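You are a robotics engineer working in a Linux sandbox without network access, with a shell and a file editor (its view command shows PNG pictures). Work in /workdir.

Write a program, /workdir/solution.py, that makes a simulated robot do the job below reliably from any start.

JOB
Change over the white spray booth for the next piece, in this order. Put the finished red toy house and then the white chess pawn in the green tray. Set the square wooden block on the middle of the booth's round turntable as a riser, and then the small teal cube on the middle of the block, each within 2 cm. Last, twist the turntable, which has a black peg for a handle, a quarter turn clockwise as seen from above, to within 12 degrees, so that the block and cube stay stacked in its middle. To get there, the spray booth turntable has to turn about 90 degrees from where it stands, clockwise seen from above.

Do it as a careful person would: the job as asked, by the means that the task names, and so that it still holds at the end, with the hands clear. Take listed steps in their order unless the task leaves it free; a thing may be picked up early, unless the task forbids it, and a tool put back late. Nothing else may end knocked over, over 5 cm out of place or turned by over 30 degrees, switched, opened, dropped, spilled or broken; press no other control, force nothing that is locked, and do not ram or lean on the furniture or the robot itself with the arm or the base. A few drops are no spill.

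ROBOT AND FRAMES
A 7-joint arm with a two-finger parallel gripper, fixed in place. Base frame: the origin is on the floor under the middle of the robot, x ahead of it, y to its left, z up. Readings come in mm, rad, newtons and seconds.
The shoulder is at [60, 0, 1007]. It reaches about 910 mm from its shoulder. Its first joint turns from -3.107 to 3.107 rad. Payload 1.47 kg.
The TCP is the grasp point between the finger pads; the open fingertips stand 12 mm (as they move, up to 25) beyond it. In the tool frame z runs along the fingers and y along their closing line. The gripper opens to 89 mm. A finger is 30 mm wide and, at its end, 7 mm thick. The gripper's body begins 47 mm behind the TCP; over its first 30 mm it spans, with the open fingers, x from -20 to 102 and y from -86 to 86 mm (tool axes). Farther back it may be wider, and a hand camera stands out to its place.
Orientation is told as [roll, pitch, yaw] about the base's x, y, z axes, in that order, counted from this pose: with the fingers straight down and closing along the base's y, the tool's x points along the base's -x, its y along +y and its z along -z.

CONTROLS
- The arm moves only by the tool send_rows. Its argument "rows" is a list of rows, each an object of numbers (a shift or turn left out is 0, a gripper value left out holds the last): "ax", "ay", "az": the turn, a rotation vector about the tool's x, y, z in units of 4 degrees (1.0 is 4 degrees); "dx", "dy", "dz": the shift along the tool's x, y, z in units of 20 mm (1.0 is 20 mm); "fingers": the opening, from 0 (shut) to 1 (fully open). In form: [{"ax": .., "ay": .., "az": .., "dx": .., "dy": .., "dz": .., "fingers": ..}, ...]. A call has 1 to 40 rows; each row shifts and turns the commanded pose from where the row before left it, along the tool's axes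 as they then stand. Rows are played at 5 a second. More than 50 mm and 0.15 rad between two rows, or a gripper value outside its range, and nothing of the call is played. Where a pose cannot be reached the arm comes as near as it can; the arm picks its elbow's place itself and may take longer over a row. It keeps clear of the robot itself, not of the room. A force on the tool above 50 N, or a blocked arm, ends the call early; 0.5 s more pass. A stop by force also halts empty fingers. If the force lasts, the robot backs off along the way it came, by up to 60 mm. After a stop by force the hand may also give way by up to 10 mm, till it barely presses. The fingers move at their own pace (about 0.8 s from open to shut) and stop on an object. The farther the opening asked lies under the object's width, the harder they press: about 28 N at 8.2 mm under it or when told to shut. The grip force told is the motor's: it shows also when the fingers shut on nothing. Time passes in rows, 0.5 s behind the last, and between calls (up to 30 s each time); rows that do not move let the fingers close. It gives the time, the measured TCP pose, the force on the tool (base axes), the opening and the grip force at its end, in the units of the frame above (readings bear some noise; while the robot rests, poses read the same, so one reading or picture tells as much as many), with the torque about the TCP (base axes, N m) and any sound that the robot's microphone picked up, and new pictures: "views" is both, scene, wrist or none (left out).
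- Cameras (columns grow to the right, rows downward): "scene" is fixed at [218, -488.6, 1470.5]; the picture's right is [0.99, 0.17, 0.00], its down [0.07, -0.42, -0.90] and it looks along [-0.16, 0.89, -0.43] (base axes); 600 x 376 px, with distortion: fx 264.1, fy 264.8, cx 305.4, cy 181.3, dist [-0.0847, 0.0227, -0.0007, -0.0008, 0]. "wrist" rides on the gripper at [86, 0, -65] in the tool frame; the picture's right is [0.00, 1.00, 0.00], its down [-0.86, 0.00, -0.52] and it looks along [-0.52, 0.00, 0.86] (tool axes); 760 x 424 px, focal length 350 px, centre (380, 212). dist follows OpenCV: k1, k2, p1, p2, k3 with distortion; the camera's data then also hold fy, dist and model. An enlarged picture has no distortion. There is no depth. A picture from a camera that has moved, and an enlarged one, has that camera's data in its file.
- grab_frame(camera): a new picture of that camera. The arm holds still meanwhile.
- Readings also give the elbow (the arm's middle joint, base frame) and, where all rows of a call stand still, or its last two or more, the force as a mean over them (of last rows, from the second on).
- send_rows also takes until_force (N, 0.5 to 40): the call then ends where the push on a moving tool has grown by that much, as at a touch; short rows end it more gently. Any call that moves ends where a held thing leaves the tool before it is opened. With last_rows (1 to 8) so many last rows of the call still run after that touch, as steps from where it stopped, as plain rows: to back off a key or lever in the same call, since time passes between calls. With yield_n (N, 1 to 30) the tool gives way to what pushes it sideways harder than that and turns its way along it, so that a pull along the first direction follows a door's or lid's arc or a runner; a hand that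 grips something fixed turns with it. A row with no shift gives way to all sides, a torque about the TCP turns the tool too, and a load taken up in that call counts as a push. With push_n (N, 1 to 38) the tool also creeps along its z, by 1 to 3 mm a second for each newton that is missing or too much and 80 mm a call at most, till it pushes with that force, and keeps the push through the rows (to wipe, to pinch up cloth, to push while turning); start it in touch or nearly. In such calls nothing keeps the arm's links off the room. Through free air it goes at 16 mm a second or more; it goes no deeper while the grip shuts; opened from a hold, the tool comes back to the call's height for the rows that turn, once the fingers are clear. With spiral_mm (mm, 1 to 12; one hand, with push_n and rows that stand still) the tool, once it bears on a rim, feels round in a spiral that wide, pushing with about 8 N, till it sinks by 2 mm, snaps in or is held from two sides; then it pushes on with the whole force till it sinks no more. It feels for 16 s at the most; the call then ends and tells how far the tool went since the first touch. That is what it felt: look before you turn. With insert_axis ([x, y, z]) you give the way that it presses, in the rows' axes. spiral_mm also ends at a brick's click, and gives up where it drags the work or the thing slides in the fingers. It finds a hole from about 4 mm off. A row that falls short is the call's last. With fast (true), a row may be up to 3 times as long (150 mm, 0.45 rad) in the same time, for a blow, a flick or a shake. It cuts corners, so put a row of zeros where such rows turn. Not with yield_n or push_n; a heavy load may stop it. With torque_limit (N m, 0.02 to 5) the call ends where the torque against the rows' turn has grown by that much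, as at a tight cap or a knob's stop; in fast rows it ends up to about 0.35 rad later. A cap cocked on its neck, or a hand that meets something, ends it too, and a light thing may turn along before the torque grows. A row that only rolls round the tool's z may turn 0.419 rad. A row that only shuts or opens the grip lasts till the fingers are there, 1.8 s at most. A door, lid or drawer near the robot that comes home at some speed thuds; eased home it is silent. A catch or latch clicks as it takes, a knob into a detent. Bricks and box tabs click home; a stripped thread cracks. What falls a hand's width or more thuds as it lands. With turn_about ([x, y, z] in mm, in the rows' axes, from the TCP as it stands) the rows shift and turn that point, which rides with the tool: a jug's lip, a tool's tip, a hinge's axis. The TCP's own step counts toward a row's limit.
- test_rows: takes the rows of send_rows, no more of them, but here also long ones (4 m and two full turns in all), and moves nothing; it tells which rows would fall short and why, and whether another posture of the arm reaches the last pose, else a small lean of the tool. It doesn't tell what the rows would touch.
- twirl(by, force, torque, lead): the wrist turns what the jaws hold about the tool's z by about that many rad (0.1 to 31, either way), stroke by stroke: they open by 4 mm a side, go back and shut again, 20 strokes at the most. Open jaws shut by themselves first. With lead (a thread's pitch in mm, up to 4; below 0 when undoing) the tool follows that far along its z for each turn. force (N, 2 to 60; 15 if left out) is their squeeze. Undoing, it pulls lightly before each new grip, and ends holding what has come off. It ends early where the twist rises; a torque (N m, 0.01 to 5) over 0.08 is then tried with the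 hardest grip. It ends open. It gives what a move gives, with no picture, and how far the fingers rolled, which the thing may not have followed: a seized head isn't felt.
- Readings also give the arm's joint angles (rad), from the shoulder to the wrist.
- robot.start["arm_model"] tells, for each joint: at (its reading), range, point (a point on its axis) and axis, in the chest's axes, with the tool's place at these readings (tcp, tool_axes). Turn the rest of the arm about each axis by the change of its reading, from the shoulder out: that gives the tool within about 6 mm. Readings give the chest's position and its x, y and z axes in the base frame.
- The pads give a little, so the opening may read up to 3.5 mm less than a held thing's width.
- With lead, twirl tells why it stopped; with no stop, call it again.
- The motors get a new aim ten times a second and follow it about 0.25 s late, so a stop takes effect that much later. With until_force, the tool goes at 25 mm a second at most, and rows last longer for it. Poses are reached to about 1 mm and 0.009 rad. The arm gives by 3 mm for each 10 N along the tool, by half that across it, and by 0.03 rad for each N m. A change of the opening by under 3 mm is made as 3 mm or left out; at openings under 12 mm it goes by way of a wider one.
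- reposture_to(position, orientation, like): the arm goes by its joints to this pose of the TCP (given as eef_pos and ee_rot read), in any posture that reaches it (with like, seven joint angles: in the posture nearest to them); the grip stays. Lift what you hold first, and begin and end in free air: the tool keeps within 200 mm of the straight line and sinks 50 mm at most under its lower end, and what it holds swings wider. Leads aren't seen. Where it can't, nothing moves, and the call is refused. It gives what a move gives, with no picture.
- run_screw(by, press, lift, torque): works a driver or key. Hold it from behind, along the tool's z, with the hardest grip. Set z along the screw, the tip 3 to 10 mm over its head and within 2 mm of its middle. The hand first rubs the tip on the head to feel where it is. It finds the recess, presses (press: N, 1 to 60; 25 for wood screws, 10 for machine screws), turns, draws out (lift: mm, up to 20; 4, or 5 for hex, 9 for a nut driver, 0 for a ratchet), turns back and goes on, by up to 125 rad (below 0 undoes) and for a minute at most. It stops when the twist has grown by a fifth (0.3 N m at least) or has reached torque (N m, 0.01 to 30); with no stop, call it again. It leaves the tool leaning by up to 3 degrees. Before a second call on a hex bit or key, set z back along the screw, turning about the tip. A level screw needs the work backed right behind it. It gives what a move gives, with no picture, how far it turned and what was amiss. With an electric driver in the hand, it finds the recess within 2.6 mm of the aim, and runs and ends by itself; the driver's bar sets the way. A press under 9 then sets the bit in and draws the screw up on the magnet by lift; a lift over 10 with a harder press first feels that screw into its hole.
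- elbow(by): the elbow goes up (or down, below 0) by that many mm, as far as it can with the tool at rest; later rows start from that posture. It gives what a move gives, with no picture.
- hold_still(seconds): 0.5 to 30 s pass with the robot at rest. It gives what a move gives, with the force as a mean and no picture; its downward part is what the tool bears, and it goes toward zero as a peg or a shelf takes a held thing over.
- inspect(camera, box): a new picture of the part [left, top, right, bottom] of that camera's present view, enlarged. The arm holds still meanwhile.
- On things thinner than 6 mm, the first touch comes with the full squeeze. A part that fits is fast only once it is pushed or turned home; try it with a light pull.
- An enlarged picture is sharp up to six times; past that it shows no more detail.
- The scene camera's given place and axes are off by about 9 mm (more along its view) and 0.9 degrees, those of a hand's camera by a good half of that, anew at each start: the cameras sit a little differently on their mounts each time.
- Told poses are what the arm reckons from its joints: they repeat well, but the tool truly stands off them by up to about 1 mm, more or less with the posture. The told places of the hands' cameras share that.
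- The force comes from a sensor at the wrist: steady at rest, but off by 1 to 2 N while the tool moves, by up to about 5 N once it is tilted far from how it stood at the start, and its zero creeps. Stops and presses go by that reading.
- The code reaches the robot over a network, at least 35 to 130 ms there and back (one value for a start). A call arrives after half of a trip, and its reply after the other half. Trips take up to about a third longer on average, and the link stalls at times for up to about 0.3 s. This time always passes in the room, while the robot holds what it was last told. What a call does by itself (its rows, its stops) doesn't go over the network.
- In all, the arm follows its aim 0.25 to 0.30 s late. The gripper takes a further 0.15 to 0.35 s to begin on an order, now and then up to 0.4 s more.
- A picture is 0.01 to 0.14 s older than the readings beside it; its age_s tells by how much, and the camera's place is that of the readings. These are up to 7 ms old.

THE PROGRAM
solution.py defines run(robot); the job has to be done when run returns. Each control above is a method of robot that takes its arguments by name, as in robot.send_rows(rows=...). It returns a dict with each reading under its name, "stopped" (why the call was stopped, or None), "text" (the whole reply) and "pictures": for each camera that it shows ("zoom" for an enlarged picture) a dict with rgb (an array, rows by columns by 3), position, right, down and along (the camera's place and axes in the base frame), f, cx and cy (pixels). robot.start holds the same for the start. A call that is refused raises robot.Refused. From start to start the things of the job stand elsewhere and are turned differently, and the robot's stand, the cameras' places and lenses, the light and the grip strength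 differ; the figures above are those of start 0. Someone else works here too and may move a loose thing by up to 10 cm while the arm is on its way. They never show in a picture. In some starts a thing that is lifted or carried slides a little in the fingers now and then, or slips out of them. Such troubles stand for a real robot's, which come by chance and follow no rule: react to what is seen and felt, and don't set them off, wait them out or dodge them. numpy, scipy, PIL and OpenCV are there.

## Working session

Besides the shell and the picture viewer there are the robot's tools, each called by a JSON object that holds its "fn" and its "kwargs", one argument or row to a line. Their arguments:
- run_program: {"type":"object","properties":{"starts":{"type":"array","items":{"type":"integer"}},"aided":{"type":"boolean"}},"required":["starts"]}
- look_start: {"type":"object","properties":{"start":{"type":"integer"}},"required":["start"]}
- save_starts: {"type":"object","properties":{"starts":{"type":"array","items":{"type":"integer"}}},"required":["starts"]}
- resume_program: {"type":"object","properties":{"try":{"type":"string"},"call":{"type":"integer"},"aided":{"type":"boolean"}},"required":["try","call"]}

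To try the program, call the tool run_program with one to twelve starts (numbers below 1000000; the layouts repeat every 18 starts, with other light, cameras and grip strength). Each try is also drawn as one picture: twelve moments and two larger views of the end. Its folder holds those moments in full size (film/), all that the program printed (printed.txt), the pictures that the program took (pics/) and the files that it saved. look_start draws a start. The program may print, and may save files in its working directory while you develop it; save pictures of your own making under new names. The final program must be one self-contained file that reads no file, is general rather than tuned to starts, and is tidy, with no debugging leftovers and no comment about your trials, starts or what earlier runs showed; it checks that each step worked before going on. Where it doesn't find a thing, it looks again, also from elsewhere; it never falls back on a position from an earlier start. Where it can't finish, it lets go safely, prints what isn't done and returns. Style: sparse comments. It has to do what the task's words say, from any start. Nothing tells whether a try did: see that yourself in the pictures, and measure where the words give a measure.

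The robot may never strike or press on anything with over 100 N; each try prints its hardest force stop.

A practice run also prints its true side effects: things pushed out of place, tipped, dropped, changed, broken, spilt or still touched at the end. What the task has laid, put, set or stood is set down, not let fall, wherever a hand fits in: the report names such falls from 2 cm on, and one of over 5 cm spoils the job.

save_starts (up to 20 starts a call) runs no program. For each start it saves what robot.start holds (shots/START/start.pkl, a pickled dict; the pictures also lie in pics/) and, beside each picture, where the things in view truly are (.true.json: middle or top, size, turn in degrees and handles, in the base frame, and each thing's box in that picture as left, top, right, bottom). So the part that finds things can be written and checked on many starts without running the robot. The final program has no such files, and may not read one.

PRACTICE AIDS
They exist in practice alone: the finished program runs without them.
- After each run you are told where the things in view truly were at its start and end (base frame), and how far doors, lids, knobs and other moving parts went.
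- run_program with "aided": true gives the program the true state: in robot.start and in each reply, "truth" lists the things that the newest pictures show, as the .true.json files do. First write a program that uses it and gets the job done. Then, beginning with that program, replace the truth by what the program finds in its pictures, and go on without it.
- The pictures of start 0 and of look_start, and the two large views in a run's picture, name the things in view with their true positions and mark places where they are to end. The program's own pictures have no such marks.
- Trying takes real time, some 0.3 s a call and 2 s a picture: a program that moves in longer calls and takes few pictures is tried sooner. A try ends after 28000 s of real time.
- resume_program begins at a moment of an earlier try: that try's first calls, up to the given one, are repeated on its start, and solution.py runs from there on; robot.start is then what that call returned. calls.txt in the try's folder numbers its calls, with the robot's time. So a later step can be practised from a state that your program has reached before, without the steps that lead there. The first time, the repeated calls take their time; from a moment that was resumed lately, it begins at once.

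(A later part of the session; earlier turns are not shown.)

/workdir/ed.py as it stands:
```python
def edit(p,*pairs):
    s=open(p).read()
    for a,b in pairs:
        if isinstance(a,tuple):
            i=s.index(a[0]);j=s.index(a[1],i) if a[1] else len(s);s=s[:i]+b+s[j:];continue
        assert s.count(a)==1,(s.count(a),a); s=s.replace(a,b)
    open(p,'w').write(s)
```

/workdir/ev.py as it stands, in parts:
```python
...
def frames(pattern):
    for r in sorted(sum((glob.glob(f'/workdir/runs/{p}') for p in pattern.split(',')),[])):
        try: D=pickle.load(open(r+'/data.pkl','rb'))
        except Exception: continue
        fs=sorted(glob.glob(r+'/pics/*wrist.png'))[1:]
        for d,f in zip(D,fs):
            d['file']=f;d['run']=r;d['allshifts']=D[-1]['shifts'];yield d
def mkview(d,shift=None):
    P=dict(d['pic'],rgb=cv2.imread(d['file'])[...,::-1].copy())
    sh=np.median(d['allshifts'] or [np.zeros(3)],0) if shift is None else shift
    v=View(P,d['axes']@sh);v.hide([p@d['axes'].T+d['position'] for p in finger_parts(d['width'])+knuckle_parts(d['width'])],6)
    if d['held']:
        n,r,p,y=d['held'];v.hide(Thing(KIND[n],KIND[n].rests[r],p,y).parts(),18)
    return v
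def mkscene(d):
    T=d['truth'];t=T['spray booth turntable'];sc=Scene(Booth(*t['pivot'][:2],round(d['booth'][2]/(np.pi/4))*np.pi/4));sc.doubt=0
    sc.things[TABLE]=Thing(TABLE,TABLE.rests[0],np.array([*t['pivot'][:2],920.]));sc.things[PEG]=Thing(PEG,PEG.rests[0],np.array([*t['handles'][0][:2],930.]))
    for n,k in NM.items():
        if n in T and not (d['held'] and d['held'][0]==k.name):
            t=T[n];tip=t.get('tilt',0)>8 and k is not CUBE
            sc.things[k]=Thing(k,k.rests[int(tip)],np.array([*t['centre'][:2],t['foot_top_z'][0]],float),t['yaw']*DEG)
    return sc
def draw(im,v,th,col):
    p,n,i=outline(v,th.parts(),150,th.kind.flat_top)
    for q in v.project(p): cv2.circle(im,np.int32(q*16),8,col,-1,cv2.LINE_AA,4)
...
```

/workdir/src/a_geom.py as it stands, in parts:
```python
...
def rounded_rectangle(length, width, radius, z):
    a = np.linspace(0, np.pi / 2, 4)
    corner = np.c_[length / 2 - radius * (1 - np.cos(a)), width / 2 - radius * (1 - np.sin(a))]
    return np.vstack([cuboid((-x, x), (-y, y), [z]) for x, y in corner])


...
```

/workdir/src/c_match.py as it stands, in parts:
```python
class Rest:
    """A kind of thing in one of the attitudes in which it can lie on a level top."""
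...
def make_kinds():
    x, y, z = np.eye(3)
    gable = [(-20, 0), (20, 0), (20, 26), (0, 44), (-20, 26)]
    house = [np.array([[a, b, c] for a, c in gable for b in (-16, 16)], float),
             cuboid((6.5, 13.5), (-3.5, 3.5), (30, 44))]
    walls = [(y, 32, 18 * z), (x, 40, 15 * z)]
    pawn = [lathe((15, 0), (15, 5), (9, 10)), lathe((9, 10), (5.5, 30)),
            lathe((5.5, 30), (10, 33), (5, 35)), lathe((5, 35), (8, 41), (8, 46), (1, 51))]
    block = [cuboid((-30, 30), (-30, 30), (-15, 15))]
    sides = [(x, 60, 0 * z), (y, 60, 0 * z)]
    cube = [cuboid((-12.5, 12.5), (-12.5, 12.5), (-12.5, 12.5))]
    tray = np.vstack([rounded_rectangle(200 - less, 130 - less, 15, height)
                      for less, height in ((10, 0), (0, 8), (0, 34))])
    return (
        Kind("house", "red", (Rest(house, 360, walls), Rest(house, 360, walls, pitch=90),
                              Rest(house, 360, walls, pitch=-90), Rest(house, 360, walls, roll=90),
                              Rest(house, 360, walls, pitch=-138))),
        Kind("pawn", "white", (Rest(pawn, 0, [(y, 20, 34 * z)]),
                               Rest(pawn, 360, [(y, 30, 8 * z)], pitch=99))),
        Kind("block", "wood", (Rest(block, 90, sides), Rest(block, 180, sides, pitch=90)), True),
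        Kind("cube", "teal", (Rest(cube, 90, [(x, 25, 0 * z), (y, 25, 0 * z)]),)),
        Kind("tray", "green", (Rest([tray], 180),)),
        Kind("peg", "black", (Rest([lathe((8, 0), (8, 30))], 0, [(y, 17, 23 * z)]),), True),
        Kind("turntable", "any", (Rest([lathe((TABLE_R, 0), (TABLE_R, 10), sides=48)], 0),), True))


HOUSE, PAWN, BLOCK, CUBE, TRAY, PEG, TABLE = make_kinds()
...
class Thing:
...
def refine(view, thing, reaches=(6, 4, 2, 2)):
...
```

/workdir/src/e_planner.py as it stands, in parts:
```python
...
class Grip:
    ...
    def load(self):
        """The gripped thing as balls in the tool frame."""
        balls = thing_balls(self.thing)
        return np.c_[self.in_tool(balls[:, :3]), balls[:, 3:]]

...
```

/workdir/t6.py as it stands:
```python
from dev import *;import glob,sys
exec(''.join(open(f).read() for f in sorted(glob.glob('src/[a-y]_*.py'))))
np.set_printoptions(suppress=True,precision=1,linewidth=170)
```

View /workdir/a.png

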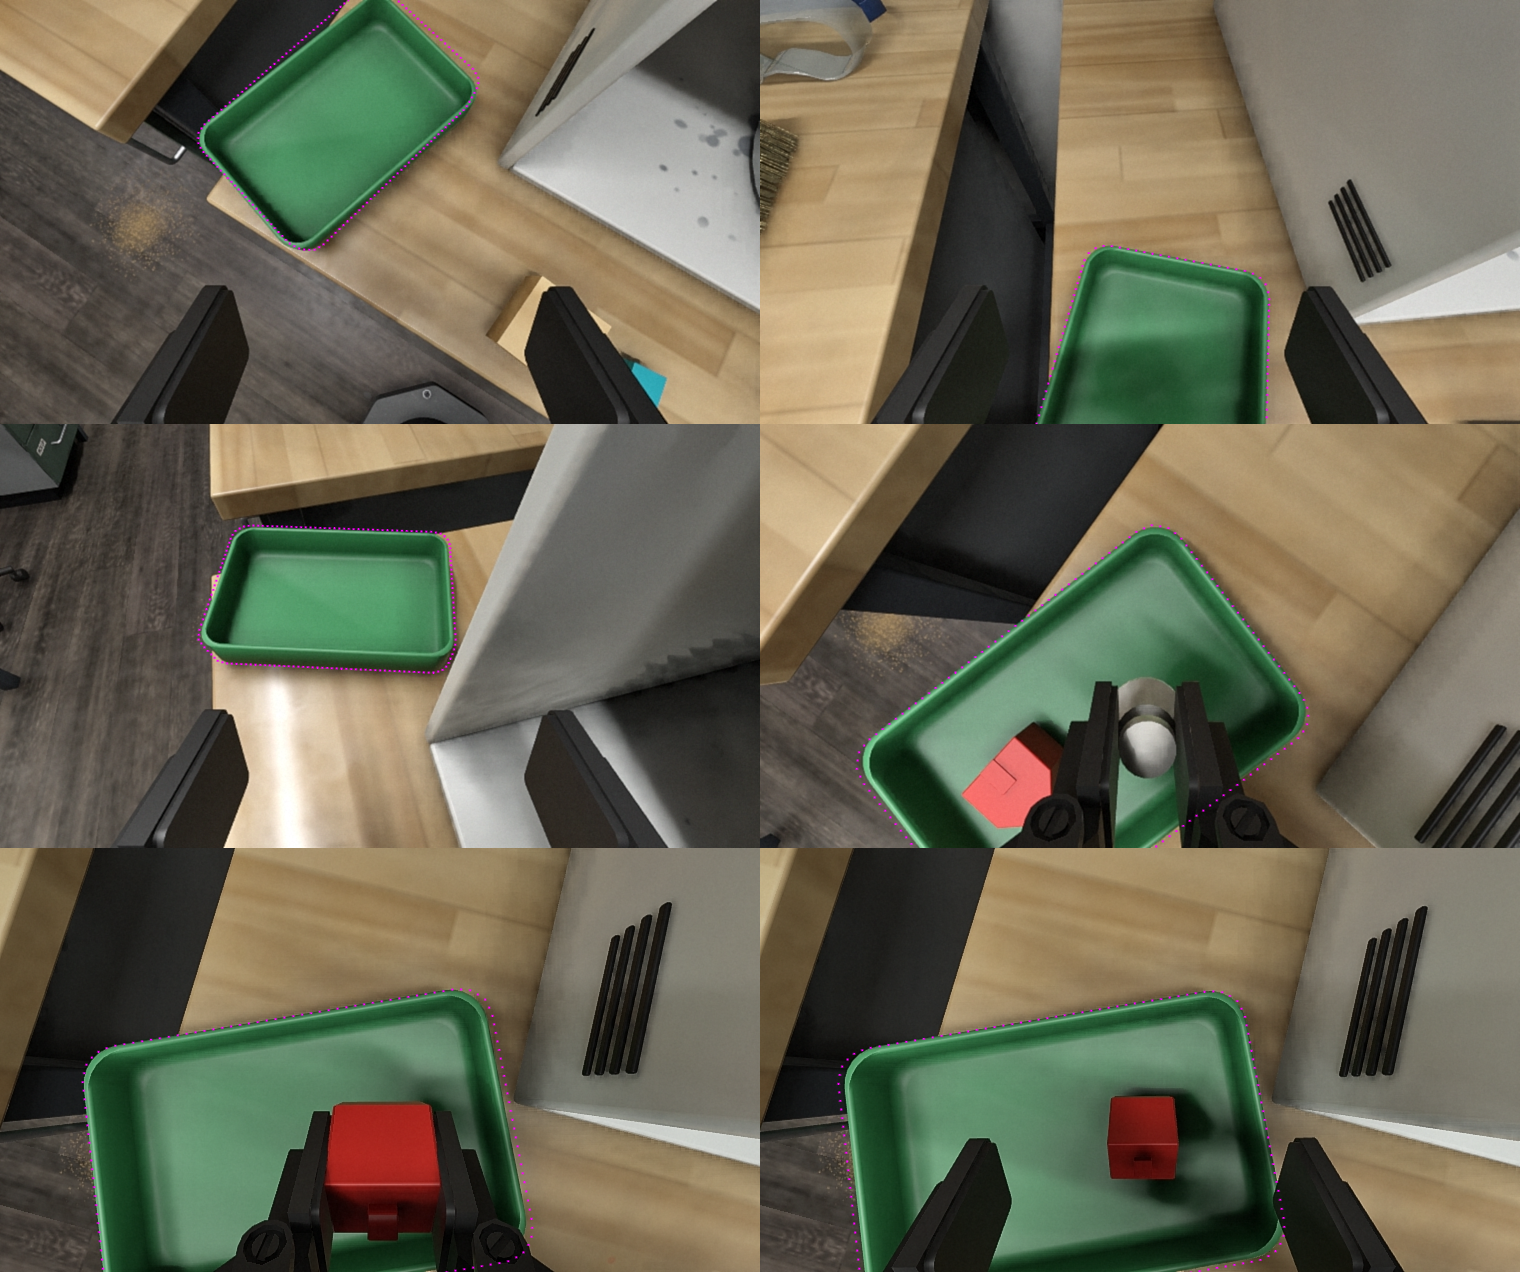

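```bash
cd /workdir && cat > t15.py <<'EOF'
exec(open('/workdir/ev.py').read().split("if __name__")[0])
cv2.setNumThreads(1)
S=[]
for d in frames('015*,016*,019*'):
    if not d['booth'] or 'spray booth turntable' not in d['truth'] or 'green tray' not in d['fresh']: continue
    v=mkview(d);sc=mkscene(d)
    t=refine(v,sc.things[TRAY])
    if t.share>0.6 and len(S)<45:
        for k in list(v.cache):
            pass
        S.append((v,sc.things[TRAY],d['run'][-8:]))
print(len(S))
def ev(L,W,H,R,less,h1,show=False):
    tray=np.vstack([rounded_rectangle(L-l,W-l,R,h) for l,h in ((less,0),(0,h1),(0,H))])
    rest=Rest([tray],180);out=[refine(v,Thing(TRAY,rest,t.position,t.yaw)).score for v,t,_ in S]
    if show: print(np.round(np.sort(out),2).tolist())
    return np.mean(out)
x=np.array([200,130,34,15,10,8.]);best=ev(*x,True);print(best)
for step in (3,1.5,1):
  for rep in range(2):
    for k in range(6):
        for s in (-1,1):
            y=x.copy();y[k]+=s*step*(1,1,1,1,2,3)[k];e=ev(*y)
            if e>best: best,x=e,y;break
  print(x,best)
ev(*x,True)
EOF
OMP_NUM_THREADS=1 python3 t15.py
```

```text
45
[0.47, 0.59, 0.6, 0.6, 0.65, 0.69, 0.7, 0.7, 0.7, 0.72, 0.74, 0.77, 0.78, 0.79, 0.84, 0.84, 0.85, 0.85, 0.86, 0.88, 0.89, 0.9, 0.91, 0.91, 0.91, 0.92, 0.92, 0.94, 0.94, 0.94, 0.94, 0.95, 0.95, 0.96, 0.96, 0.97, 0.97, 0.97, 0.97, 0.98, 0.98, 0.98, 0.98, 0.99, 0.99]
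0.8521319838905137
[197. 130.  34.  18.   4.  26.] 0.9018051726158676
[198.5 130.   34.   18.   10.   30.5] 0.9270034230569761
[198.5 130.   34.   18.   12.   33.5] 0.9290860432041836
[0.63, 0.67, 0.68, 0.71, 0.75, 0.82, 0.87, 0.88, 0.89, 0.9, 0.91, 0.92, 0.93, 0.94, 0.94, 0.94, 0.94, 0.94, 0.95, 0.96, 0.96, 0.96, 0.96, 0.97, 0.97, 0.98, 0.98, 0.98, 0.98, 0.98, 0.98, 0.98, 0.99, 0.99, 0.99, 0.99, 0.99, 1.0, 1.0, 1.0, 1.0, 1.0, 1.0, 1.0, 1.0]
```

```bash
cd /workdir && python3 - <<'EOF'
from ed import edit
edit('src/c_match.py', ("""    tray = np.vstack([rounded_rectangle(200 - less, 130 - less, 15, height)
                      for less, height in ((10, 0), (0, 8), (0, 34))])""",
"""    tray = np.vstack([rounded_rectangle(187, 118, 18, 0), rounded_rectangle(199, 130, 18, 34)])"""))
import glob, json, collections
S=collections.defaultdict(set)
for f in glob.glob('shots/*/**/*.true.json', recursive=True):
    T=json.load(open(f))
    T = T if isinstance(T,list) else T.get('things',T)
    for t in T:
        if 'size' in t: S[t['name']].add(tuple(t['size']))
print(dict(S))
EOF
cat > t16.py <<'EOF'
exec(open('/workdir/ev.py').read().split("if __name__")[0])
cv2.setNumThreads(1)
S=[]
for d in frames('015*,016*,019*'):
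    if not d['booth'] or 'spray booth turntable' not in d['truth'] or 'green tray' not in d['fresh']: continue
    v=mkview(d);sc=mkscene(d)
    t=refine(v,sc.things[TRAY])
    if t.share>0.6:
        im=cv2.imread(d['file']);draw(im,v,t,(255,0,255));cv2.putText(im,f"{d['run'][-10:]} {d['n']} {t.score:.2f}",(5,20),0,.7,(0,255,255),2);S.append((t.score,im))
S.sort(key=lambda x:x[0]);print([round(s[0],2) for s in S])
cv2.imwrite('a.png',np.vstack([np.hstack([s[1] for s in S[k:k+2]]) for k in (0,2,4)]))
EOF
OMP_NUM_THREADS=1 python3 t16.py
```

```text
{'toy house': {(40.0, 32.0, 44.0)}, 'green tray': {(200.0, 130.0, 35.0)}, 'chess pawn': {(30.0, 30.0, 51.0)}, 'wooden block': {(60.0, 60.0, 30.0)}, 'spray booth turntable top': {(140.0, 140.0)}, 'test cube': {(25.0, 25.0, 25.0)}, 'primer sprayer': {(98.0, 50.0, 212.0)}, 'coaster with transfer': {(90.0, 90.0, 5.0)}}
[0.61, 0.65, 0.68, 0.7, 0.72, 0.75, 0.82, 0.83, 0.84, 0.86, 0.89, 0.89, 0.89, 0.9, 0.9, 0.93, 0.94, 0.95, 0.95, 0.95, 0.96, 0.96, 0.96, 0.97, 0.98, 0.98, 0.98, 0.98, 0.98, 0.98, 0.98, 0.98, 0.99, 0.99, 0.99, 0.99, 0.99, 1.0, 1.0, 1.0, 1.0, 1.0, 1.0, 1.0, 1.0, 1.0, 1.0, 1.0]
```

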